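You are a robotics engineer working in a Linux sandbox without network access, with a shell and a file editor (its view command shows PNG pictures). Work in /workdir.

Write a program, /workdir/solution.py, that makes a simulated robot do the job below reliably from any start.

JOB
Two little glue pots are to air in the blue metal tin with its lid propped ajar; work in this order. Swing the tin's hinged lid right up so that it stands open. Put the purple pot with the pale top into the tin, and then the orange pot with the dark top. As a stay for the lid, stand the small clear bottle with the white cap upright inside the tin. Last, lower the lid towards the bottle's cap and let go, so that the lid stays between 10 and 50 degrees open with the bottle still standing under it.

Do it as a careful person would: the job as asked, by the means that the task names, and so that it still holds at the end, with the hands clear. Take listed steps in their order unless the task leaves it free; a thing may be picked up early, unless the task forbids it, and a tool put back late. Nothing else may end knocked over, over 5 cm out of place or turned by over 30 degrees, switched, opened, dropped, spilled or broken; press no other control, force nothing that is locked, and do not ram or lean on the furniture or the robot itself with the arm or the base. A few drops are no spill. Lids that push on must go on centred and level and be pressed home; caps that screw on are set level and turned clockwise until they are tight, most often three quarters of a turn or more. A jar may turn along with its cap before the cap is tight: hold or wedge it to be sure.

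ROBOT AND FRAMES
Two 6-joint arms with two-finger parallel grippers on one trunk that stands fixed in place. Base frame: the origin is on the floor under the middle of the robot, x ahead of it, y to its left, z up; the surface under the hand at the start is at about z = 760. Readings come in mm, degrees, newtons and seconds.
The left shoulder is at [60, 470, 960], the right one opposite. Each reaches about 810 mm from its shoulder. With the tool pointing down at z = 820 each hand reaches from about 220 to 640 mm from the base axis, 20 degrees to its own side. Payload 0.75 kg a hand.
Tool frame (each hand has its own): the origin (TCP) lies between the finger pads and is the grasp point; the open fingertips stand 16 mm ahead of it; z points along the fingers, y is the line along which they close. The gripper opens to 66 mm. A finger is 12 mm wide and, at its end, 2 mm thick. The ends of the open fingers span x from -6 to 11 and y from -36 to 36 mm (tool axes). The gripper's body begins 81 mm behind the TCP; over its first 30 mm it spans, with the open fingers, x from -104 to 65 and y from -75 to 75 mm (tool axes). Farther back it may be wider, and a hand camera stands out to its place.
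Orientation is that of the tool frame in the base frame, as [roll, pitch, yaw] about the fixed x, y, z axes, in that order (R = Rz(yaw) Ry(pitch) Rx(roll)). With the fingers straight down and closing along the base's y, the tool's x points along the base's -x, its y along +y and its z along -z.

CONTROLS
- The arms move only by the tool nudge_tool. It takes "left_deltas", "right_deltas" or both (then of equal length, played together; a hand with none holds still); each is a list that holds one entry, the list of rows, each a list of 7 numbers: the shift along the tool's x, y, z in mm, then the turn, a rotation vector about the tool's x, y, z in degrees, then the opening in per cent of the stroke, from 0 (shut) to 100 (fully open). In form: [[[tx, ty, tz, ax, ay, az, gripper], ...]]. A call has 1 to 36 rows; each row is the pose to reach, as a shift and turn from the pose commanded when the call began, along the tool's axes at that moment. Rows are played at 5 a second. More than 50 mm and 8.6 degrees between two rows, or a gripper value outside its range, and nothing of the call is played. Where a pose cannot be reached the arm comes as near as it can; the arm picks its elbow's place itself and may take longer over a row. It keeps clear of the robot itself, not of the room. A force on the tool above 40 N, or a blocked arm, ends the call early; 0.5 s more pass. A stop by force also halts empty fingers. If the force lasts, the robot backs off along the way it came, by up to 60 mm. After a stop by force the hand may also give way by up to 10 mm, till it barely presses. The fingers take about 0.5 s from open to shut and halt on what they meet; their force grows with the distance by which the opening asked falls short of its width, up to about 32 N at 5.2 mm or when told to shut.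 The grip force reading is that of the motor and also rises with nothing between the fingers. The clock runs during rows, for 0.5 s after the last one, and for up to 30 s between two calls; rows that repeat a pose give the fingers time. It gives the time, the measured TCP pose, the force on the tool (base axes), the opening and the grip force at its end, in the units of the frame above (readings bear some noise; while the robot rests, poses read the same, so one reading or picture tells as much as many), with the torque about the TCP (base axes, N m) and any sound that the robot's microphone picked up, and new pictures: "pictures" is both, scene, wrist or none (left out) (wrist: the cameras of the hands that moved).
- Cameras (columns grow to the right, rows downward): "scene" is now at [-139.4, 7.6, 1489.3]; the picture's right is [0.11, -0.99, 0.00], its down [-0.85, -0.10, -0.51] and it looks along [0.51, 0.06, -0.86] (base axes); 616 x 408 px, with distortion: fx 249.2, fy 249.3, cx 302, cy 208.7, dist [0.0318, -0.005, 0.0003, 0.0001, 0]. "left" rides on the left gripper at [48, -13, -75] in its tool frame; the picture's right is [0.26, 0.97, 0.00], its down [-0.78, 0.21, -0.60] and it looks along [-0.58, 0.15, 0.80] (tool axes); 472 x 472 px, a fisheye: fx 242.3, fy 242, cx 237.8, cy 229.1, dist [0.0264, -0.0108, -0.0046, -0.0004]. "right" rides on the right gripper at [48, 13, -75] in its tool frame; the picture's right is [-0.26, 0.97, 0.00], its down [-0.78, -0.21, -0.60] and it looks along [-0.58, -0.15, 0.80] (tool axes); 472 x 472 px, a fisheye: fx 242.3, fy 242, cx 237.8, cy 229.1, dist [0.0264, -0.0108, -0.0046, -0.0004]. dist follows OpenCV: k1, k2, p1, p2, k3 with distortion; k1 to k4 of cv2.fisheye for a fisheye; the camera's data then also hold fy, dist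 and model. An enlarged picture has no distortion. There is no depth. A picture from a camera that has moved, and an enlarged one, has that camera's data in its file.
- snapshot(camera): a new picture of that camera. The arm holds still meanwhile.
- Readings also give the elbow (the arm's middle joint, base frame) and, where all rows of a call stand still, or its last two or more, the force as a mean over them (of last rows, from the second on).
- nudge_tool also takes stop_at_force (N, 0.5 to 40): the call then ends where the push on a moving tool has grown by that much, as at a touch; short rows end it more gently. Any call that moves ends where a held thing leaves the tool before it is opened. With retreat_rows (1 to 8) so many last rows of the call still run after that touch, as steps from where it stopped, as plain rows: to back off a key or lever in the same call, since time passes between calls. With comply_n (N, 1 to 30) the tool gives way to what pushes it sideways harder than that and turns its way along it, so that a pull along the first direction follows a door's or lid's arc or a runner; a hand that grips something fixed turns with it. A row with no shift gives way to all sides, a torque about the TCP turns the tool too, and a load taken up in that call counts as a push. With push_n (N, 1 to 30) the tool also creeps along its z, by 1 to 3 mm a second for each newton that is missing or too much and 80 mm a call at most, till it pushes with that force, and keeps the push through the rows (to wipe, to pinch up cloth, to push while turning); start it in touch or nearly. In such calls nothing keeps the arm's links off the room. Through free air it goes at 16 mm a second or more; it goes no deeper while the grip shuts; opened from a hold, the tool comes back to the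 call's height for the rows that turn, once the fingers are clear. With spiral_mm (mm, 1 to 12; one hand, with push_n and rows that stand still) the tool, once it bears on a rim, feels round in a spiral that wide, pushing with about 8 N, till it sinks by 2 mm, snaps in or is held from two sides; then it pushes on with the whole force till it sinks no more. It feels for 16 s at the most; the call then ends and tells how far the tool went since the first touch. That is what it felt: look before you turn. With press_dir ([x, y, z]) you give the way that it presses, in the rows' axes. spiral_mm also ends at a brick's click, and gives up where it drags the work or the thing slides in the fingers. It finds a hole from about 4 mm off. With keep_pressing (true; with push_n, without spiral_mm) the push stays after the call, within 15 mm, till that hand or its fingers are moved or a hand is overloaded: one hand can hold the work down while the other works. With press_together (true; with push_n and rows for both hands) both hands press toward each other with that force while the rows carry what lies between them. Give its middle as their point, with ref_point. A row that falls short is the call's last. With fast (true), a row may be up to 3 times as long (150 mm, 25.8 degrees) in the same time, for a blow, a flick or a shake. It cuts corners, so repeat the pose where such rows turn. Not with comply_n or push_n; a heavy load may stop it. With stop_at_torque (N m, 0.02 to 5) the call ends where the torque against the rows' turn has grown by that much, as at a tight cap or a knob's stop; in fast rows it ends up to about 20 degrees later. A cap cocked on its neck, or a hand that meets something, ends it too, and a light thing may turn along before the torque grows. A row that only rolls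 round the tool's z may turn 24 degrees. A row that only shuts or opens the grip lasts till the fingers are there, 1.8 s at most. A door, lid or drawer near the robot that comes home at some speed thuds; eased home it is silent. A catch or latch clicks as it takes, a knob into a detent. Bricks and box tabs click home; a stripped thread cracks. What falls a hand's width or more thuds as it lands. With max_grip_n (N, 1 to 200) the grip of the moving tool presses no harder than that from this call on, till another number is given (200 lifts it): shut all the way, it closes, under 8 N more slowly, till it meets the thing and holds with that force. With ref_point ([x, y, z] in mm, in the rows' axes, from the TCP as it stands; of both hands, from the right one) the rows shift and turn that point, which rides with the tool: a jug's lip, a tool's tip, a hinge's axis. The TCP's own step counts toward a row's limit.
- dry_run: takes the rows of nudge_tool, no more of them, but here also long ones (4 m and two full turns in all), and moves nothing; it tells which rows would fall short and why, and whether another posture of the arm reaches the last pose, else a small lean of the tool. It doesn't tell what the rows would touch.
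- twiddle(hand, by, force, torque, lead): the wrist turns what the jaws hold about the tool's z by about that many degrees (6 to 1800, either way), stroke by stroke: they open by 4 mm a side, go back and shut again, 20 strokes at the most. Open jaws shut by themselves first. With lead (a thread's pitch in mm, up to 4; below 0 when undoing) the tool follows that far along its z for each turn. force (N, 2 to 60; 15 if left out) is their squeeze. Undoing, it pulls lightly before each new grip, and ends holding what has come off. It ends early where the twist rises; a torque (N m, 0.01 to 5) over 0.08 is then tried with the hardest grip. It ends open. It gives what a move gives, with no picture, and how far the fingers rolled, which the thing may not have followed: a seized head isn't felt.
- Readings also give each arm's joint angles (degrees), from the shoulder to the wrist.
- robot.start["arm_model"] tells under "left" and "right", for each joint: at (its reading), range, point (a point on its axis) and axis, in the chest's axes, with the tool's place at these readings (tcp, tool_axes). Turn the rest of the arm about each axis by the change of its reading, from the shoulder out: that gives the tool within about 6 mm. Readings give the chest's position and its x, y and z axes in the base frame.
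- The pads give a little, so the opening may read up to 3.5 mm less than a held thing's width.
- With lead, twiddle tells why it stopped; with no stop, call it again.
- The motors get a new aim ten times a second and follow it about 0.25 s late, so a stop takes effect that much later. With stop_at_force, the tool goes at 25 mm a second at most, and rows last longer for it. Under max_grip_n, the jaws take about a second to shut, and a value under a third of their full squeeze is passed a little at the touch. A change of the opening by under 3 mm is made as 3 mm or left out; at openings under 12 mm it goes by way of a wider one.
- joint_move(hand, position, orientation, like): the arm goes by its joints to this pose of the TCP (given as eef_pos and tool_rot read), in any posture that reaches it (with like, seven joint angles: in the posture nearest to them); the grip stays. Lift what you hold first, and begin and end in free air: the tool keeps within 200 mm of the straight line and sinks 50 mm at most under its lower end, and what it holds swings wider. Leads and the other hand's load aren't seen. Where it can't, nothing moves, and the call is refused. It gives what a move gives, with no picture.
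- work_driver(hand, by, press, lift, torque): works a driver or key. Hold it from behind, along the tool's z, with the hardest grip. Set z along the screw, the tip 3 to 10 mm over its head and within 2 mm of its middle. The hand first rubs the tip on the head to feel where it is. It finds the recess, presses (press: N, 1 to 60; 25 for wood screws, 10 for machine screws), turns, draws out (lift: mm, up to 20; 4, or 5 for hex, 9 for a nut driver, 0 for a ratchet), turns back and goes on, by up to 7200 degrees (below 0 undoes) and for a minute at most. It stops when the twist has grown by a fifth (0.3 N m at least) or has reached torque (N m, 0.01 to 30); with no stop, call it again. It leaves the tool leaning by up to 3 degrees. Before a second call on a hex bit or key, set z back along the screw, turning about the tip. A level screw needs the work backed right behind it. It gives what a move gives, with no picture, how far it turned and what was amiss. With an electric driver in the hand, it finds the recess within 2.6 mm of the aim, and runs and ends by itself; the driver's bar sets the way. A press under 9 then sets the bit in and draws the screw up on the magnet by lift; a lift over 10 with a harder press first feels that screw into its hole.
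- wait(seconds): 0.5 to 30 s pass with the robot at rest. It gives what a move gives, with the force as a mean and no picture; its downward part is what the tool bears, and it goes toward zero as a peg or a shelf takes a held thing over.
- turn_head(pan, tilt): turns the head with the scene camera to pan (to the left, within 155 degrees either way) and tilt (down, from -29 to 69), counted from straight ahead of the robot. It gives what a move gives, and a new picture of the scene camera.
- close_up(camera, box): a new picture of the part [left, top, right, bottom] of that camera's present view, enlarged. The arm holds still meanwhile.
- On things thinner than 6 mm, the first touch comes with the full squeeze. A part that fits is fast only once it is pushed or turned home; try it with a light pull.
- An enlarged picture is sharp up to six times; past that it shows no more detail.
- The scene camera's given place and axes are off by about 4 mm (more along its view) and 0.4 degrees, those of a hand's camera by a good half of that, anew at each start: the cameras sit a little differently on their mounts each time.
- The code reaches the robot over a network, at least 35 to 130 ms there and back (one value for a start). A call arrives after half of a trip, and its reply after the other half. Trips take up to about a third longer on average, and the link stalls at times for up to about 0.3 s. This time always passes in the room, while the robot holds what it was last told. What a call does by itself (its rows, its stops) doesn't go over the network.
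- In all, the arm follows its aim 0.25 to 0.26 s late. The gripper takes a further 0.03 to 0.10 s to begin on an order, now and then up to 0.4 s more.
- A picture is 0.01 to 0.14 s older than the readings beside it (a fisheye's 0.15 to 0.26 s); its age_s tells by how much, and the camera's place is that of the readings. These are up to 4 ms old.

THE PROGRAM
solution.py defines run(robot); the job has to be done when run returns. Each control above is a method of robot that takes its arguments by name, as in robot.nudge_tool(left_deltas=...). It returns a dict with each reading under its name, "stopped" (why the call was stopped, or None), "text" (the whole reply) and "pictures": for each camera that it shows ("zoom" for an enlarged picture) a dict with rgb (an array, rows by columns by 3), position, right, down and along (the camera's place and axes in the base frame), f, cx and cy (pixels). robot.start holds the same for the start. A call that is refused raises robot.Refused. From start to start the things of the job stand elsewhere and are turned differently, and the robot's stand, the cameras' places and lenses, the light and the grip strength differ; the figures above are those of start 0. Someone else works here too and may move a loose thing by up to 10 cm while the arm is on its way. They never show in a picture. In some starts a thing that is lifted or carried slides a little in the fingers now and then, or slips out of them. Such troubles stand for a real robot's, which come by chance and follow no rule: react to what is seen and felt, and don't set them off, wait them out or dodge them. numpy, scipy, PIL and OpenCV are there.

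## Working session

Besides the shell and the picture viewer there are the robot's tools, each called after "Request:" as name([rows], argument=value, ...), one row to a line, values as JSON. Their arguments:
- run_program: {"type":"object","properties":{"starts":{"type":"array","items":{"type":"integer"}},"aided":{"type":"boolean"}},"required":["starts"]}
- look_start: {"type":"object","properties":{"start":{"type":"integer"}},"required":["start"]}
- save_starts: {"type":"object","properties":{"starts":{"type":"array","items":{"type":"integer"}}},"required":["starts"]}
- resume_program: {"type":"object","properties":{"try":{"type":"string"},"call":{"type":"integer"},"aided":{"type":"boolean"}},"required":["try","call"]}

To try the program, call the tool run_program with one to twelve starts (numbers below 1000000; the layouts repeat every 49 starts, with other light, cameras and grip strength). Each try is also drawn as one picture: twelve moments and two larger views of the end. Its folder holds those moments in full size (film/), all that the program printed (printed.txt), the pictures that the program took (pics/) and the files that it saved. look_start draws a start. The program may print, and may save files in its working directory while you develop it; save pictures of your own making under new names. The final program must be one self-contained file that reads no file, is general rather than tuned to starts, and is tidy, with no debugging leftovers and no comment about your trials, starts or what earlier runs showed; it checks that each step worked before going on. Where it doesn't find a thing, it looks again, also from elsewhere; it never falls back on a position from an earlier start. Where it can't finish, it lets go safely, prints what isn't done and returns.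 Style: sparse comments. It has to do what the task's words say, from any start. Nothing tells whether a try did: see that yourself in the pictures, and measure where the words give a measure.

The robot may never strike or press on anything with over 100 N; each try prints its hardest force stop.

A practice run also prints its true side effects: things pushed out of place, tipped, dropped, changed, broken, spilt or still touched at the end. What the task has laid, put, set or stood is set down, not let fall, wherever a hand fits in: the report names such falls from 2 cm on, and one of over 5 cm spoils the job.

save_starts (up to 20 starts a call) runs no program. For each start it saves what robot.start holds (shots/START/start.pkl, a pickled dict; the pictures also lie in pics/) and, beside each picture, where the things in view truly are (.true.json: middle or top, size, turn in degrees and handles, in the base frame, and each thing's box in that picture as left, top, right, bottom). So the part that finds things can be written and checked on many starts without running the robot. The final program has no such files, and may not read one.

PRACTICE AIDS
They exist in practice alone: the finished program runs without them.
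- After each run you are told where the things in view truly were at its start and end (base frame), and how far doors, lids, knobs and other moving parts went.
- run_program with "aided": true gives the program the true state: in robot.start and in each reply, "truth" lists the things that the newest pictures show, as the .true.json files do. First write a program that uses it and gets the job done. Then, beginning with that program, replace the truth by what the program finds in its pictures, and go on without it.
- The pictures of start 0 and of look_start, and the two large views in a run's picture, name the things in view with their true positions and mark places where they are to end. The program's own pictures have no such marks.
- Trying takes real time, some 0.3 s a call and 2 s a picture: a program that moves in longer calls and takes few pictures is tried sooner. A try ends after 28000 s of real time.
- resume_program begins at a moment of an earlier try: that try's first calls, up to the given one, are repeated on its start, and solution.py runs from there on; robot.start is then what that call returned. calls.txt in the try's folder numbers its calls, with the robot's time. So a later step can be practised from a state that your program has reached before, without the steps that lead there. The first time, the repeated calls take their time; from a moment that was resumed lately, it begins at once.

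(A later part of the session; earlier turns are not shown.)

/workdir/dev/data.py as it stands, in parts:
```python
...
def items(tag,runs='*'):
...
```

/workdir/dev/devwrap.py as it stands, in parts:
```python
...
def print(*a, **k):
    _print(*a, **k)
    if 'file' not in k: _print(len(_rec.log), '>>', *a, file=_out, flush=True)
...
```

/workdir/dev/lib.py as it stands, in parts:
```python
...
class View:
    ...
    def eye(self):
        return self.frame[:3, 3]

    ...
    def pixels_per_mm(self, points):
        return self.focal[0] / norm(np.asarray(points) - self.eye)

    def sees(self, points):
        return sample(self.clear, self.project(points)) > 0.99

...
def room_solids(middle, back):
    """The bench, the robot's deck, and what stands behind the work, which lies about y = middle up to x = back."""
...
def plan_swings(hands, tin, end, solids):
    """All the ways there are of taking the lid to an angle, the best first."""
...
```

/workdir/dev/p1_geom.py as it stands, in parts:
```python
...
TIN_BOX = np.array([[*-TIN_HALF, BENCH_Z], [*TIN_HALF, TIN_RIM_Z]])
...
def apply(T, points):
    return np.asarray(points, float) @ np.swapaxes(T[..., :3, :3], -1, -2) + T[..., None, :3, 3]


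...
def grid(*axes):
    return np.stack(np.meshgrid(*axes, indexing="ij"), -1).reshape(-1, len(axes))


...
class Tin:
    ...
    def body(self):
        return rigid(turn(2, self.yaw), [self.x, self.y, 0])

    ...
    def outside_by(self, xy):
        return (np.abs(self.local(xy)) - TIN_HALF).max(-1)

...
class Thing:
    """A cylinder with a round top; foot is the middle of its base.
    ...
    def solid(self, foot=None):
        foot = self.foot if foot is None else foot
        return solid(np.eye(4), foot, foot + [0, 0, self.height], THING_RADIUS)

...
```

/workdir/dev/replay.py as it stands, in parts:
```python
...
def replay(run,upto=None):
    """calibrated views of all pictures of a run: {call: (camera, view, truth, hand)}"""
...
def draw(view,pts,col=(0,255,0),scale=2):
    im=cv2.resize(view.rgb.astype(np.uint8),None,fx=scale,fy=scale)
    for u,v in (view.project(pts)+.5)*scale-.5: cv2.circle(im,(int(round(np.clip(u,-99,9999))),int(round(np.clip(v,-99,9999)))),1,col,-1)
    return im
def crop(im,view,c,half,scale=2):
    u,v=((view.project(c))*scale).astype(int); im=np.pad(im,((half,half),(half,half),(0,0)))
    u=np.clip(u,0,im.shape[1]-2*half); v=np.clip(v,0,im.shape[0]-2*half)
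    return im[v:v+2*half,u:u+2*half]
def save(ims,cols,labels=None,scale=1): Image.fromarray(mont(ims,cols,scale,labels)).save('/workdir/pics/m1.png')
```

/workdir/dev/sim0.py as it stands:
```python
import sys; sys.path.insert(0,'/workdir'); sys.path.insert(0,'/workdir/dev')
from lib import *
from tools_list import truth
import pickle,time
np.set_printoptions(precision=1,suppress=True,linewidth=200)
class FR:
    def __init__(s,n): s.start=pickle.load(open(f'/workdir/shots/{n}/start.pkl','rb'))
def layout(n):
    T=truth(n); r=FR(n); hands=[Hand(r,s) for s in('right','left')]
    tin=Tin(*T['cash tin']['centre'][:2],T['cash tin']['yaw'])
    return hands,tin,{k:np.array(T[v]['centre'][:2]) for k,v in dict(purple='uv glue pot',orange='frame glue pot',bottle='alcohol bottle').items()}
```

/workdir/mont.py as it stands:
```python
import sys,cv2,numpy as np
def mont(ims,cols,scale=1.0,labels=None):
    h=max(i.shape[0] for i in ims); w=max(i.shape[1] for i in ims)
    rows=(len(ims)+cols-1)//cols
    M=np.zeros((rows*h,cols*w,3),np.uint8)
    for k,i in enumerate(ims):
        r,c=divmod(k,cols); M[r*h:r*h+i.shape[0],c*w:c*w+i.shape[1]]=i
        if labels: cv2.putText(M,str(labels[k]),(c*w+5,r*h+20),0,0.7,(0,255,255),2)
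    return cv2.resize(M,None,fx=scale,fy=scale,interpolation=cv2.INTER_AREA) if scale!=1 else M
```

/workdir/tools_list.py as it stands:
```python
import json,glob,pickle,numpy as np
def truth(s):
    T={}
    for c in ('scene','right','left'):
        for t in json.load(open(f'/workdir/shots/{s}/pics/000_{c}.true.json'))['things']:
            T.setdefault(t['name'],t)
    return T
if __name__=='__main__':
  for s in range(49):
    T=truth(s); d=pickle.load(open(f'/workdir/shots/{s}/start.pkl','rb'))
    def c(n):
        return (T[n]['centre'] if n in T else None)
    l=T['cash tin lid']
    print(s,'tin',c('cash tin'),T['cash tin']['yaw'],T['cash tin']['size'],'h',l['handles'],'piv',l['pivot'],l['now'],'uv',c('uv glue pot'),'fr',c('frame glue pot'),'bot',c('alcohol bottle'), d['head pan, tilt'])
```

Request:
run_program(starts=[201,202,203,205,207,209], aided=true)

```text
start 201: the program ran to its end; ended at 376 s after 186 calls; force stops 0; side effects: uv glue pot was dropped, not set down; uv glue pot was let fall 8 cm into its place; picture: runs/019_start201/film.png
truly, at the start (base frame, mm): cash tin lid middle [423.0, -127.0, 832.0], turned to -0.0 degrees (shut 0.0, open 105.0); uv glue pot middle [325.0, -414.0, 769.0], turned 47.0 degrees; cash tin middle [424.0, -126.0, 795.0], turned -41.0 degrees; frame glue pot middle [428.0, -336.0, 769.0], turned 29.0 degrees; alcohol bottle middle [383.0, 99.0, 808.0], turned -19.0 degrees; nylon spudger middle [330.0, 600.0, 762.0], turned 90.0 degrees; opening pick middle [402.0, 600.0, 760.0], turned 90.0 degrees; uv curing lamp plug middle [565.0, 470.0, 802.0], turned 90.0 degrees
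truly, at the end (base frame, mm): cash tin lid middle [498.0, -42.0, 916.0], turned to 105.0 degrees (shut 0.0, open 105.0); uv glue pot middle [426.0, -124.0, 773.0], turned 46.0 degrees; cash tin middle [425.0, -125.0, 795.0], turned -41.0 degrees; frame glue pot middle [475.0, -169.0, 773.0], turned -46.0 degrees; alcohol bottle middle [380.0, -109.0, 812.0], turned -30.0 degrees; nylon spudger middle [330.0, 600.0, 762.0], turned 90.0 degrees; opening pick middle [402.0, 600.0, 760.0], turned 90.0 degrees; opening pick middle [402.0, 660.0, 760.0], turned 90.0 degrees; uv curing lamp plug middle [565.0, 470.0, 802.0], turned 90.0 degrees; steel screw dish middle [550.0, -450.0, 767.0], turned 90.0 degrees; ultrasonic bath plug middle [565.0, 660.0, 802.0], turned 90.0 degrees; wireless charging pad plug middle [565.0, 320.0, 802.0], turned 90.0 degrees
truly, parts that move: cash tin lid turns from 0 (shut) to 105 (open) degrees: -0 at the start, -0 to 105 on the way, 105 at the end; parts box lid turns from 0 (shut) to 150 (open) degrees: -0 at the start, -0 to -0 on the way, -0 at the end; blower bulb slides from 0 (shut) to 14 (open) mm: -0 at the start, -0 to -0 on the way, -0 at the end; purple tweezers leg turns from 0 (shut) to 1 (open) degrees: -0 at the start, -0 to -0 on the way, -0 at the end
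Trouble: the right hand has lost its hold
Trouble: the orange pot is not where it should be
Trouble: the right hand has lost its hold
Trouble: the left hand has lost its hold
Not done: ['lower the lid onto the bottle']

start 202: the program ran to its end; ended at 608 s after 253 calls; force stops 0; side effects: uv glue pot was dropped, not set down; uv glue pot was let fall 10 cm into its place; picture: runs/019_start202/film.png
truly, at the start (base frame, mm): cash tin lid middle [425.0, -164.0, 832.0], turned to -0.0 degrees (shut 0.0, open 105.0); uv glue pot middle [323.0, -438.0, 769.0], turned -146.0 degrees; cash tin middle [424.0, -164.0, 795.0], turned 81.0 degrees; frame glue pot middle [364.0, -375.0, 769.0], turned -27.0 degrees; alcohol bottle middle [394.0, 43.0, 808.0], turned 139.0 degrees; uv curing lamp plug middle [565.0, 420.0, 802.0], turned 90.0 degrees; opening pick middle [401.0, 550.0, 760.0], turned 90.0 degrees; nylon spudger middle [330.0, 550.0, 762.0], turned 90.0 degrees; ultrasonic bath plug middle [565.0, 610.0, 802.0], turned 90.0 degrees; opening pick middle [401.0, 610.0, 760.0], turned 90.0 degrees; wireless charging pad plug middle [565.0, 270.0, 802.0], turned 90.0 degrees; uv curing lamp cord middle [637.0, 385.0, 778.0]; ultrasonic bath cord middle [649.0, 572.0, 777.0]
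truly, at the end (base frame, mm): cash tin lid middle [313.0, -148.0, 916.0], turned to 105.0 degrees (shut 0.0, open 105.0); uv glue pot middle [405.0, -332.0, 769.0], turned 154.0 degrees; cash tin middle [423.0, -165.0, 795.0], turned 81.0 degrees; frame glue pot middle [364.0, -375.0, 769.0], turned -27.0 degrees; alcohol bottle middle [394.0, 43.0, 808.0], turned 139.0 degrees; nylon spudger middle [330.0, 550.0, 762.0], turned 90.0 degrees; opening pick middle [401.0, 550.0, 760.0], turned 90.0 degrees; opening pick middle [401.0, 610.0, 760.0], turned 90.0 degrees; uv curing lamp plug middle [565.0, 420.0, 802.0], turned 90.0 degrees; ultrasonic bath plug middle [565.0, 610.0, 802.0], turned 90.0 degrees; steel screw dish middle [550.0, -500.0, 767.0], turned 90.0 degrees; glue spreader middle [430.0, 760.0, 763.0], turned 90.0 degrees; wireless charging pad plug middle [565.0, 270.0, 802.0], turned 90.0 degrees
truly, parts that move: cash tin lid turns from 0 (shut) to 105 (open) degrees: -0 at the start, -0 to 105 on the way, 105 at the end; parts box lid turns from 0 (shut) to 150 (open) degrees: -0 at the start, -0 to -0 on the way, -0 at the end; purple tweezers leg turns from 0 (shut) to 1 (open) degrees: -0 at the start, -0 to -0 on the way, -0 at the end; blower bulb slides from 0 (shut) to 14 (open) mm: -0 at the start, -0 to -0 on the way, -0 at the end; parts box latch turns from 0 (shut) to 80 (open) degrees: -0 at the start, -0 to -0 on the way, -0 at the end; curing lamp lid turns from 0 (shut) to 105 (open) degrees: -0 at the start, -0 to -0 on the way, -0 at the end
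Trouble: the right hand has lost its hold
Trouble: the purple pot was not found
Trouble: the purple pot was not found
Trouble: the purple pot was not found
Trouble: the purple pot was not found
Trouble: the purple pot was not found
Trouble: the purple pot was not found
Not done: ['put the purple pot into the tin', 'put the orange pot into the tin', 'put the bottle into the tin', 'lower the lid onto the bottle']

start 203: the program ran to its end; ended at 438 s after 201 calls; force stops 0; side effects: none; picture: runs/019_start203/film.png
truly, at the start (base frame, mm): cash tin lid middle [429.0, -28.0, 832.0], turned to -0.0 degrees (shut 0.0, open 105.0); uv glue pot middle [421.0, -211.0, 769.0], turned -61.0 degrees; cash tin middle [429.0, -27.0, 795.0], turned -12.0 degrees; frame glue pot middle [479.0, -333.0, 769.0], turned -94.0 degrees; alcohol bottle middle [382.0, 131.0, 808.0], turned -9.0 degrees; lid middle [382.0, 131.0, 852.0], turned -9.0 degrees; screen heating plate plug middle [565.0, 220.0, 802.0], turned 90.0 degrees
truly, at the end (base frame, mm): cash tin lid middle [427.0, -27.0, 857.0], turned to 16.3 degrees (shut 0.0, open 105.0); uv glue pot middle [451.0, -17.0, 773.0], turned -89.0 degrees; cash tin middle [426.0, -30.0, 795.0], turned -13.0 degrees; frame glue pot middle [439.0, -69.0, 773.0], turned -34.0 degrees; alcohol bottle middle [374.0, -55.0, 812.0], turned -2.0 degrees; nylon spudger middle [330.0, 650.0, 762.0], turned 90.0 degrees; opening pick middle [402.0, 650.0, 760.0], turned 90.0 degrees; uv curing lamp plug middle [565.0, 520.0, 802.0], turned 90.0 degrees; opening pick middle [402.0, 710.0, 760.0], turned 90.0 degrees; wireless charging pad plug middle [565.0, 370.0, 802.0], turned 90.0 degrees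; steel screw dish middle [550.0, -400.0, 767.0], turned 90.0 degrees; ultrasonic bath plug middle [565.0, 710.0, 802.0], turned 90.0 degrees
truly, parts that move: cash tin lid turns from 0 (shut) to 105 (open) degrees: -0 at the start, -0 to 105 on the way, 16.3 at the end; parts box lid turns from 0 (shut) to 150 (open) degrees: -0 at the start, -0 to -0 on the way, -0 at the end; purple tweezers leg turns from 0 (shut) to 1 (open) degrees: -0 at the start, -0 to -0 on the way, -0 at the end; blower bulb slides from 0 (shut) to 14 (open) mm: -0 at the start, -0 to -0 on the way, -0 at the end; black swivel cap turns from 0 (shut) to 360 (open) degrees: -2.8 at the start, -2.8 to -2.8 on the way, -2.8 at the end; blue swivel cap turns from 0 (shut) to 360 (open) degrees: -1.7 at the start, -1.7 to -1.7 on the way, -1.7 at the end
Trouble: the left hand has lost its hold
Trouble: the right hand has lost its hold
Trouble: the right hand has lost its hold
Not done: []

start 205: the program ran to its end; ended at 663 s after 267 calls; force stops 0; side effects: uv glue pot was dropped, not set down; uv glue pot was let fall 7 cm into its place; picture: runs/019_start205/film.png
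truly, at the start (base frame, mm): cash tin lid middle [458.0, 44.0, 832.0], turned to -0.0 degrees (shut 0.0, open 105.0); uv glue pot middle [277.0, -44.0, 769.0], turned 177.0 degrees; cash tin middle [459.0, 43.0, 795.0], turned -126.0 degrees; frame glue pot middle [341.0, -160.0, 769.0], turned -81.0 degrees; alcohol bottle middle [400.0, 230.0, 808.0], turned 90.0 degrees; lid middle [400.0, 230.0, 852.0], turned 90.0 degrees; screen heating plate plug middle [565.0, 320.0, 802.0], turned 90.0 degrees
truly, at the end (base frame, mm): cash tin lid middle [549.0, -21.0, 916.0], turned to 105.0 degrees (shut 0.0, open 105.0); uv glue pot middle [393.0, 12.0, 781.0], turned -163.0 degrees; cash tin middle [459.0, 44.0, 795.0], turned -126.0 degrees; frame glue pot middle [341.0, -160.0, 769.0], turned -81.0 degrees; alcohol bottle middle [400.0, 230.0, 808.0], turned 90.0 degrees; lid middle [400.0, 230.0, 852.0], turned 90.0 degrees; wireless charging pad plug middle [565.0, 470.0, 802.0], turned 90.0 degrees; uv curing lamp plug middle [565.0, 620.0, 802.0], turned 90.0 degrees; nylon spudger middle [330.0, 750.0, 762.0], turned 90.0 degrees; screen heating plate plug middle [565.0, 320.0, 802.0], turned 90.0 degrees; opening pick middle [402.0, 750.0, 760.0], turned 90.0 degrees
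truly, parts that move: cash tin lid turns from 0 (shut) to 105 (open) degrees: -0 at the start, -0 to 105 on the way, 105 at the end; parts box lid turns from 0 (shut) to 150 (open) degrees: -0 at the start, -0 to -0 on the way, -0 at the end; blower bulb slides from 0 (shut) to 14 (open) mm: -0 at the start, -0 to -0 on the way, -0 at the end; black swivel cap turns from 0 (shut) to 360 (open) degrees: -2.8 at the start, -2.8 to -2.8 on the way, -2.8 at the end; parts box latch turns from 0 (shut) to 80 (open) degrees: -0 at the start, -0 to -0 on the way, -0 at the end; curing lamp lid turns from 0 (shut) to 105 (open) degrees: -0 at the start, -0 to -0 on the way, -0 at the end; purple tweezers leg turns from 0 (shut) to 1 (open) degrees: -0 at the start, -0 to -0 on the way, -0 at the end
Trouble: the left hand has lost its hold
Trouble: the purple pot was not found
Trouble: the purple pot was not found
Trouble: the purple pot was not found
Trouble: the purple pot was not found
Trouble: the purple pot was not found
Trouble: the purple pot was not found
Not done: ['put the purple pot into the tin', 'put the orange pot into the tin', 'put the bottle into the tin', 'lower the lid onto the bottle']

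start 207: the program ran to its end; ended at 577 s after 263 calls; force stops 0; side effects: none; picture: runs/019_start207/film.png
truly, at the start (base frame, mm): cash tin lid middle [421.0, -82.0, 832.0], turned to -0.0 degrees (shut 0.0, open 105.0); uv glue pot middle [259.0, -291.0, 769.0], turned 2.0 degrees; cash tin middle [420.0, -81.0, 795.0], turned 63.0 degrees; frame glue pot middle [420.0, -355.0, 769.0], turned 48.0 degrees; alcohol bottle middle [385.0, 133.0, 808.0], turned 65.0 degrees; lid middle [385.0, 133.0, 852.0], turned 65.0 degrees; screen heating plate plug middle [565.0, 220.0, 802.0], turned 90.0 degrees
truly, at the end (base frame, mm): cash tin lid middle [321.0, -30.0, 916.0], turned to 105.0 degrees (shut 0.0, open 105.0); uv glue pot middle [420.0, -79.0, 773.0], turned -12.0 degrees; cash tin middle [420.0, -80.0, 795.0], turned 63.0 degrees; frame glue pot middle [414.0, -125.0, 773.0], turned 105.0 degrees; alcohol bottle middle [494.0, 60.0, 804.0], turned -6.0 degrees; nylon spudger middle [330.0, 650.0, 762.0], turned 90.0 degrees; opening pick middle [402.0, 650.0, 760.0], turned 90.0 degrees; uv curing lamp plug middle [565.0, 520.0, 802.0], turned 90.0 degrees; opening pick middle [402.0, 710.0, 760.0], turned 90.0 degrees; wireless charging pad plug middle [565.0, 370.0, 802.0], turned 90.0 degrees; steel screw dish middle [550.0, -400.0, 767.0], turned 90.0 degrees; ultrasonic bath plug middle [565.0, 710.0, 802.0], turned 90.0 degrees
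truly, parts that move: cash tin lid turns from 0 (shut) to 105 (open) degrees: -0 at the start, -0 to 105 on the way, 105 at the end; parts box lid turns from 0 (shut) to 150 (open) degrees: -0 at the start, -0 to -0 on the way, -0 at the end; blower bulb slides from 0 (shut) to 14 (open) mm: -0 at the start, -0 to -0 on the way, -0 at the end; black swivel cap turns from 0 (shut) to 360 (open) degrees: -2.8 at the start, -2.8 to -2.8 on the way, -2.8 at the end; purple tweezers leg turns from 0 (shut) to 1 (open) degrees: -0 at the start, -0 to -0 on the way, -0 at the end; parts box latch turns from 0 (shut) to 80 (open) degrees: -0 at the start, -0 to -0 on the way, -0 at the end
Trouble: the right hand has lost its hold
Trouble: the right hand has lost its hold
Trouble: the left hand has lost its hold
Trouble: the left hand did not get to its place
Trouble: the bottle is not where it should be
Not done: ['put the bottle into the tin', 'lower the lid onto the bottle']

start 209: the program ran to its end; ended at 414 s after 202 calls; force stops 0; side effects: frame glue pot was dropped, not set down; frame glue pot was let fall 5 cm into its place; picture: runs/019_start209/film.png
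truly, at the start (base frame, mm): cash tin lid middle [451.0, -58.0, 832.0], turned to -0.0 degrees (shut 0.0, open 105.0); uv glue pot middle [268.0, -280.0, 769.0], turned 100.0 degrees; cash tin middle [452.0, -57.0, 795.0], turned -36.0 degrees; frame glue pot middle [368.0, -249.0, 769.0], turned 58.0 degrees; alcohol bottle middle [396.0, 117.0, 808.0], turned -71.0 degrees; lid middle [396.0, 117.0, 852.0], turned -71.0 degrees; screen heating plate plug middle [565.0, 220.0, 802.0], turned 90.0 degrees
truly, at the end (base frame, mm): cash tin lid middle [421.0, -114.0, 861.0], turned to 19.3 degrees (shut 0.0, open 105.0); uv glue pot middle [438.0, -130.0, 773.0], turned 104.0 degrees; cash tin middle [418.0, -118.0, 795.0], turned -34.0 degrees; frame glue pot middle [392.0, -78.0, 773.0], turned 76.0 degrees; alcohol bottle middle [464.0, -170.0, 812.0], turned -80.0 degrees; nylon spudger middle [330.0, 650.0, 762.0], turned 90.0 degrees; opening pick middle [402.0, 650.0, 760.0], turned 90.0 degrees; uv curing lamp plug middle [565.0, 520.0, 802.0], turned 90.0 degrees; wireless charging pad plug middle [565.0, 370.0, 802.0], turned 90.0 degrees; opening pick middle [402.0, 710.0, 760.0], turned 90.0 degrees; steel screw dish middle [550.0, -400.0, 767.0], turned 90.0 degrees; lid middle [464.0, -170.0, 856.0], turned -80.0 degrees; ultrasonic bath plug middle [565.0, 710.0, 802.0], turned 90.0 degrees
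truly, parts that move: cash tin lid turns from 0 (shut) to 105 (open) degrees: -0 at the start, -0 to 105 on the way, 19.3 at the end; parts box lid turns from 0 (shut) to 150 (open) degrees: -0 at the start, -0 to -0 on the way, -0 at the end; purple tweezers leg turns from 0 (shut) to 1 (open) degrees: -0 at the start, -0 to -0 on the way, -0 at the end; blower bulb slides from 0 (shut) to 14 (open) mm: -0 at the start, -0 to -0 on the way, -0 at the end; black swivel cap turns from 0 (shut) to 360 (open) degrees: -2.8 at the start, -2.8 to -2.8 on the way, -2.8 at the end
Trouble: the right hand has lost its hold
Trouble: the right hand has lost its hold
Trouble: the left hand has lost its hold
Not done: []
```

```bash
cd /workdir/runs && for s in 201 202 203 205 207 209; do echo "== $s"; grep -E "DROP|Trouble|NEXT|^[0-9]+ carry|T (uv|frame|alc)" 019_start$s/log.txt | awk '/DROP/{n=0; print; f=1; next} f&&/ T /{if(n<2)print; n++; next} /carry|Trouble/{print}' | cut -c1-130 | awk '!s[$2$3$4$5$6$7]++' | head -19; done
```

```text
== 201
61 carry purple pot right 3.25 [ 323.  -418.9  780.5    0.     0.     0. ] [ 414.3 -143.9  784.5    0.     0.     0. ] 2 877.50
69 DROP purple pot 18 20 [ 409.7 -157.7  875.5    0.     0.     0. ]
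70   T uv glue pot [419.0, -148.0, 773.0]  0
72 >> Trouble: the right hand has lost its hold
81 carry purple pot right 4.40 [ 416.1 -150.7  784.5  105.     0.     0. ] [ 422.  -127.3  784.5  105.     0.     0. ] 2 877.50
89   T uv glue pot [420.0, -148.0, 868.0]  0
102 carry orange pot right 4.81 [ 424.6 -341.4  780.9   30.    10.     0. ] [ 474.9 -176.   784.9  -15.    10.     0. ] 4 877.94
104 >> Trouble: the orange pot is not where it should be
109 carry orange pot right 4.13 [ 390.2 -383.3  780.5   -0.     0.     0. ] [ 380.5 -114.7  784.5  -15.     0.     0. ] 3 896.20
117 DROP orange pot 8 20 [ 367.  -260.7  873.5  -15.5    0.     0. ]
118   T frame glue pot [376.0, -258.0, 769.0]  0
128 carry orange pot right 5.39 [ 373.4 -261.7  780.9   45.    10.     0. ] [ 474.8 -175.9  784.9  -15.    10.     0. ] 4 894.64
135   T frame glue pot [377.0, -258.0, 769.0]  0
148 carry bottle left 4.90 [384.6  93.7 822.1   0.   28.    0. ] [361.2 -99.6 826.1 -45.   28.    0. ] 4 929.14
157 DROP bottle 9 17 [331.1 -21.5 924.6 -22.6  28.    0. ]
158   T alcohol bottle [329.0, -15.0, 808.0]  0
160 >> Trouble: the left hand has lost its hold
168 carry bottle right 2.64 [325.5 -16.6 820.  135.  -15.    0. ] [ 374.3 -110.9  824.   135.   -15.     0. ] 4 923.44
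175   T alcohol bottle [329.0, -16.0, 808.0]  0
== 202
63 carry purple pot right 2.45 [ 323.9 -435.5  780.5   15.     0.     0. ] [ 435.2 -187.9  784.5   -0.     0.     0. ] 4 890.14
71 DROP purple pot 12 20 [ 407.5 -284.4  888.2   -3.7    0.     0. ]
72   T uv glue pot [405.0, -332.0, 769.0]  180
75 >> Trouble: the right hand has lost its hold
108 >> Trouble: the purple pot was not found
== 203
46 carry bottle left 5.63 [385.7 124.1 821.  -90.    0.    0. ] [397.3 266.2 821.  -45.    0.    0. ] 2 898.75
54 DROP bottle 4 10 [391.5 195.2 898.8 -67.5   0.    0. ]
55   T alcohol bottle [386.0, 202.0, 808.0]  0
57 >> Trouble: the left hand has lost its hold
83 carry purple pot right 3.25 [ 421.1 -214.1  780.9   30.    10.     0. ] [430.7 -28.7 784.9  30.   10.    0. ] 3 882.09
90   T uv glue pot [420.0, -212.0, 824.0]  0
91 DROP purple pot 5 14 [ 408.7 -142.9  881.7   33.4   10.     0. ]
92   T uv glue pot [410.0, -133.0, 769.0]  0
94 >> Trouble: the right hand has lost its hold
105 carry purple pot right 5.45 [ 409.2 -137.2  781.1   75.    20.     0. ] [455.2 -16.9 785.1  45.   20.    0. ] 3 887.06
111   T uv glue pot [409.0, -133.0, 769.0]  0
126 carry orange pot right 7.93 [ 471.5 -335.   779.3  150.   -15.     0. ] [485.5 -60.8 783.3 165.  -15.    0. ] 4 887.88
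134 DROP orange pot 7 20 [ 464.4 -225.5  868.2  151.1  -15.     0. ]
135   T frame glue pot [477.0, -221.0, 769.0]  0
146 carry orange pot right 5.27 [ 476.8 -224.9  780.9   15.    10.     0. ] [443.3 -68.  784.9  75.   10.    0. ] 4 888.31
154   T frame glue pot [474.0, -221.0, 824.0]  0
167 carry bottle left 2.26 [392.  197.3 821.9 -45.   20.    0. ] [378.  -55.9 825.9 -60.   20.    0. ] 5 963.75
== 205
63 carry purple pot left 5.65 [ 272.9  -45.2  780.9 -120.    10.     0. ] [442.7  23.6 784.9 -90.   10.    0. ] 5 883.04
72 DROP purple pot 9 14 [391.   -0.1 877.8 -99.9  10.    0. ]
73   T uv glue pot [393.0, 12.0, 781.0]  90
76 >> Trouble: the left hand has lost its hold
112 >> Trouble: the purple pot was not found
== 207
72 carry purple pot right 3.17 [ 264.1 -287.5  780.5  -30.     0.     0. ] [ 429.2 -107.5  784.5  -30.     0.     0. ] 3 882.48
80 DROP purple pot 1 18 [ 284.8 -271.8  849.7  -29.     0.     0. ]
81   T uv glue pot [278.0, -273.0, 769.0]  0
84 >> Trouble: the right hand has lost its hold
104 carry purple pot right 3.07 [ 283.2 -266.4  780.5   30.     0.     0. ] [423.6 -76.2 784.5  15.    0.    0. ] 3 884.21
112   T uv glue pot [280.0, -274.0, 828.0]  0
134 carry orange pot right 4.00 [ 423.9 -346.8  780.5   45.     0.     0. ] [ 415.3 -122.1  784.5   90.     0.     0. ] 4 890.45
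143 DROP orange pot 4 17 [ 394.4 -285.6  863.4   67.8    0.     0. ]
144   T frame glue pot [386.0, -292.0, 769.0]  0
165 carry orange pot right 4.36 [ 389.8 -284.4  780.5   30.     0.     0. ] [ 418.4 -121.4  784.5   60.     0.     0. ] 3 879.07
171   T frame glue pot [385.0, -290.0, 769.0]  0
192 carry bottle left 5.60 [387.2 136.3 822.1 -30.   28.    0. ] [466.9 -27.2 826.1 -75.   28.    0. ] 5 927.74
200 DROP bottle 17 23 [472.2  46.3 925.2 -82.9  28.    0. ]
201   T alcohol bottle [494.0, 60.0, 803.0]  44
204 >> Trouble: the left hand has lost its hold
207   T uv glue pot [420.0, -79.0, 773.0]  0
234 carry bottle left 10.64 [489.1  43.9 822.1 -45.   28.    0. ] [467.7 -25.5 826.1 -75.   28.    0. ] 3 921.03
240 >> Trouble: the left hand did not get to its place
254 carry bottle left 9.84 [ 476.    47.8  822.1 -105.    28.     0. ] [465.9 -26.  826.1 -75.   28.    0. ] 4 919.33
== 209
63 carry purple pot right 3.89 [ 266.2 -277.7  780.5  -15.     0.     0. ] [438.9 -67.5 784.5   0.    0.    0. ] 2 877.50
71 DROP purple pot 4 19 [ 311.7 -222.4  848.4  -11.1    0.     0. ]
72   T uv glue pot [317.0, -223.0, 769.0]  0
74 >> Trouble: the right hand has lost its hold
85 carry purple pot right 4.55 [ 313.7 -219.   780.9   15.    10.     0. ] [ 435.5 -122.3  784.9   15.    10.     0. ] 3 886.75
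91   T uv glue pot [318.0, -224.0, 769.0]  0
105 carry orange pot right 4.28 [ 363.4 -244.1  780.9   60.    10.     0. ] [377.3 -83.7 784.9 105.   10.    0. ] 3 882.34
113 DROP orange pot 12 15 [ 367.6 -111.   878.8  100.9   10.     0. ]
114   T frame glue pot [358.0, -61.0, 773.0]  0
129 carry orange pot right 7.11 [351.3 -58.5 785.1 120.   20.    0. ] [387.7 -70.4 785.1 105.   20.    0. ] 2 878.09
137   T frame glue pot [358.0, -60.0, 773.0]  0
151 carry bottle left 4.22 [392.  119.5 821.9 -30.   20.    0. ] [331.8 -76.2 825.9 -30.   20.    0. ] 4 924.60
159 DROP bottle 10 16 [310.7  -5.3 921.7 -23.6  20.    0. ]
160   T alcohol bottle [316.0, -9.0, 808.0]  0
162 >> Trouble: the left hand has lost its hold
170 carry bottle right 2.93 [306.8  -4.  820.  150.  -15.    0. ] [ 458.2 -159.8  824.   135.   -15.     0. ] 3 918.23
178   T alcohol bottle [316.0, -9.0, 885.0]  0
```

```bash
cd /workdir/dev && cat > g4.py <<'E'
from replay import *
ims=[];lab=[]
for run,name,lo,hi in (('019_start202','uv glue pot',76,108),('019_start205','uv glue pot',77,112),('019_start207','alcohol bottle',205,240)):
    V=replay(run,hi); got=[]
    for i,(cam,v,T,h) in V.items():
        c=np.array(T[name]['centre'],float)
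        if i>=lo and v.sees(c[None])[0]: got.append((v.pixels_per_mm(c),i,cam,v,c))
    pick=sorted([g for g in got if g[2]=='scene'],key=lambda g:-g[0])[:2]+sorted([g for g in got if g[2]!='scene'],key=lambda g:-g[0])[:3]
    for s,i,cam,v,c in pick:
        k=3.0/s*(1 if 'pot' in name else .75)
        ims.append(crop(draw(v,c[None],scale=k),v,c,150,k)); lab.append(f'{i} {cam} {s:.2f}')
    while len(ims)%5: ims.append(np.zeros((300,300,3),np.uint8)); lab.append('')
save(ims,5,lab)
E
python g4.py
```

```text
(no output)
```

View /workdir/pics/m1.png

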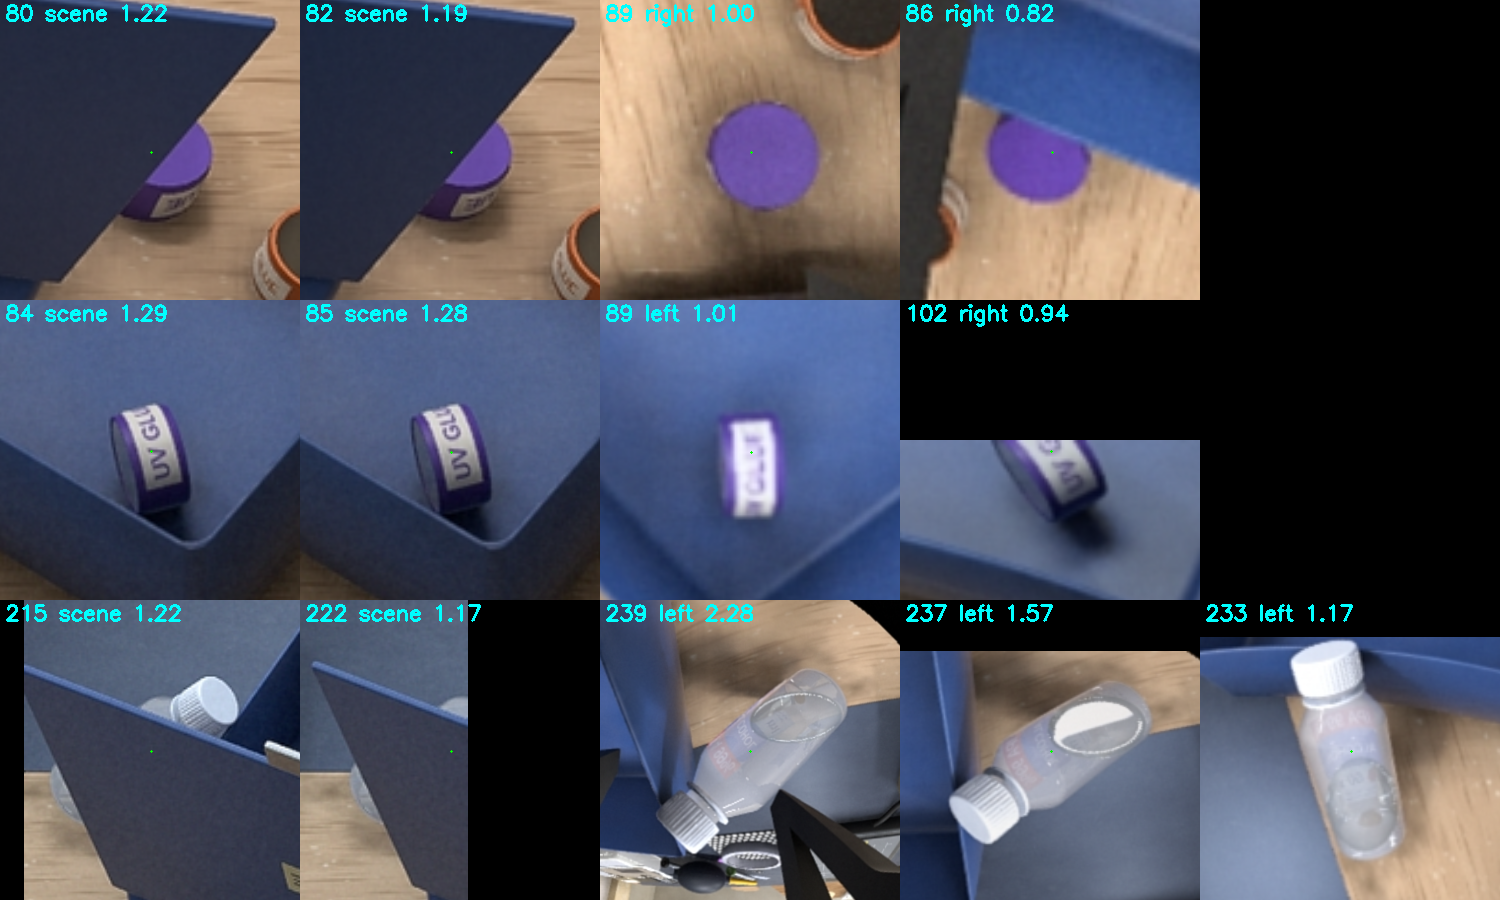

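```bash
cd /workdir/dev
cat > t20.py <<'E'
from sim0 import *
rng=np.random.default_rng(1); res=[]
for n in range(49):
    hands,tin,P=layout(n); k=0
    S=room_solids(tin.y,520)+[solid(np.eye(4),[*P[k],760],[*P[k],h],17) for k,h in(('purple',778),('orange',778),('bottle',859))]
    for _ in range(200):
        a=rng.uniform(0,2*np.pi); d=rng.uniform(55,100)*np.array([np.cos(a),np.sin(a)])
        t=replace(tin,x=tin.x+d[0],y=tin.y+d[1])
        c=apply(t.body(),grid(*TIN_BOX.T)); c0=apply(tin.body(),grid(*TIN_BOX.T))
        if c[:,0].max()>max(c0[:,0].max(),600) or c[:,0].min()<205 or min(t.outside_by(p) for p in P.values())<25: continue
        out=plan_swings(hands,t,104,S); res.append((n,t.x,t.y,t.yaw,out[0].cost if out else 99,abs(out[0].tilt) if out else 99))
        if res[-1][4]>5: print(np.array(res[-1]),d,flush=True)
        k+=1
        if k==3: break
R=np.array(res); print(len(R),(R[:,4]==99).mean(),(R[:,5]==8).mean(),(R[:,5]==4).mean())
E
time python t20.py
```

```text
[ 11.  460.2 -20.8  63.   99.   99. ] [40.2 60.2]
[ 12.  393.8  -2.3 173.   99.   99. ] [-51.2  28.7]
[ 17.  462.1   8.3  56.   99.   99. ] [35.1 68.3]
147 0.02040816326530612 0.0 0.013605442176870748
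real	1m14.609s
user	1m11.646s
sys	0m2.199s
```

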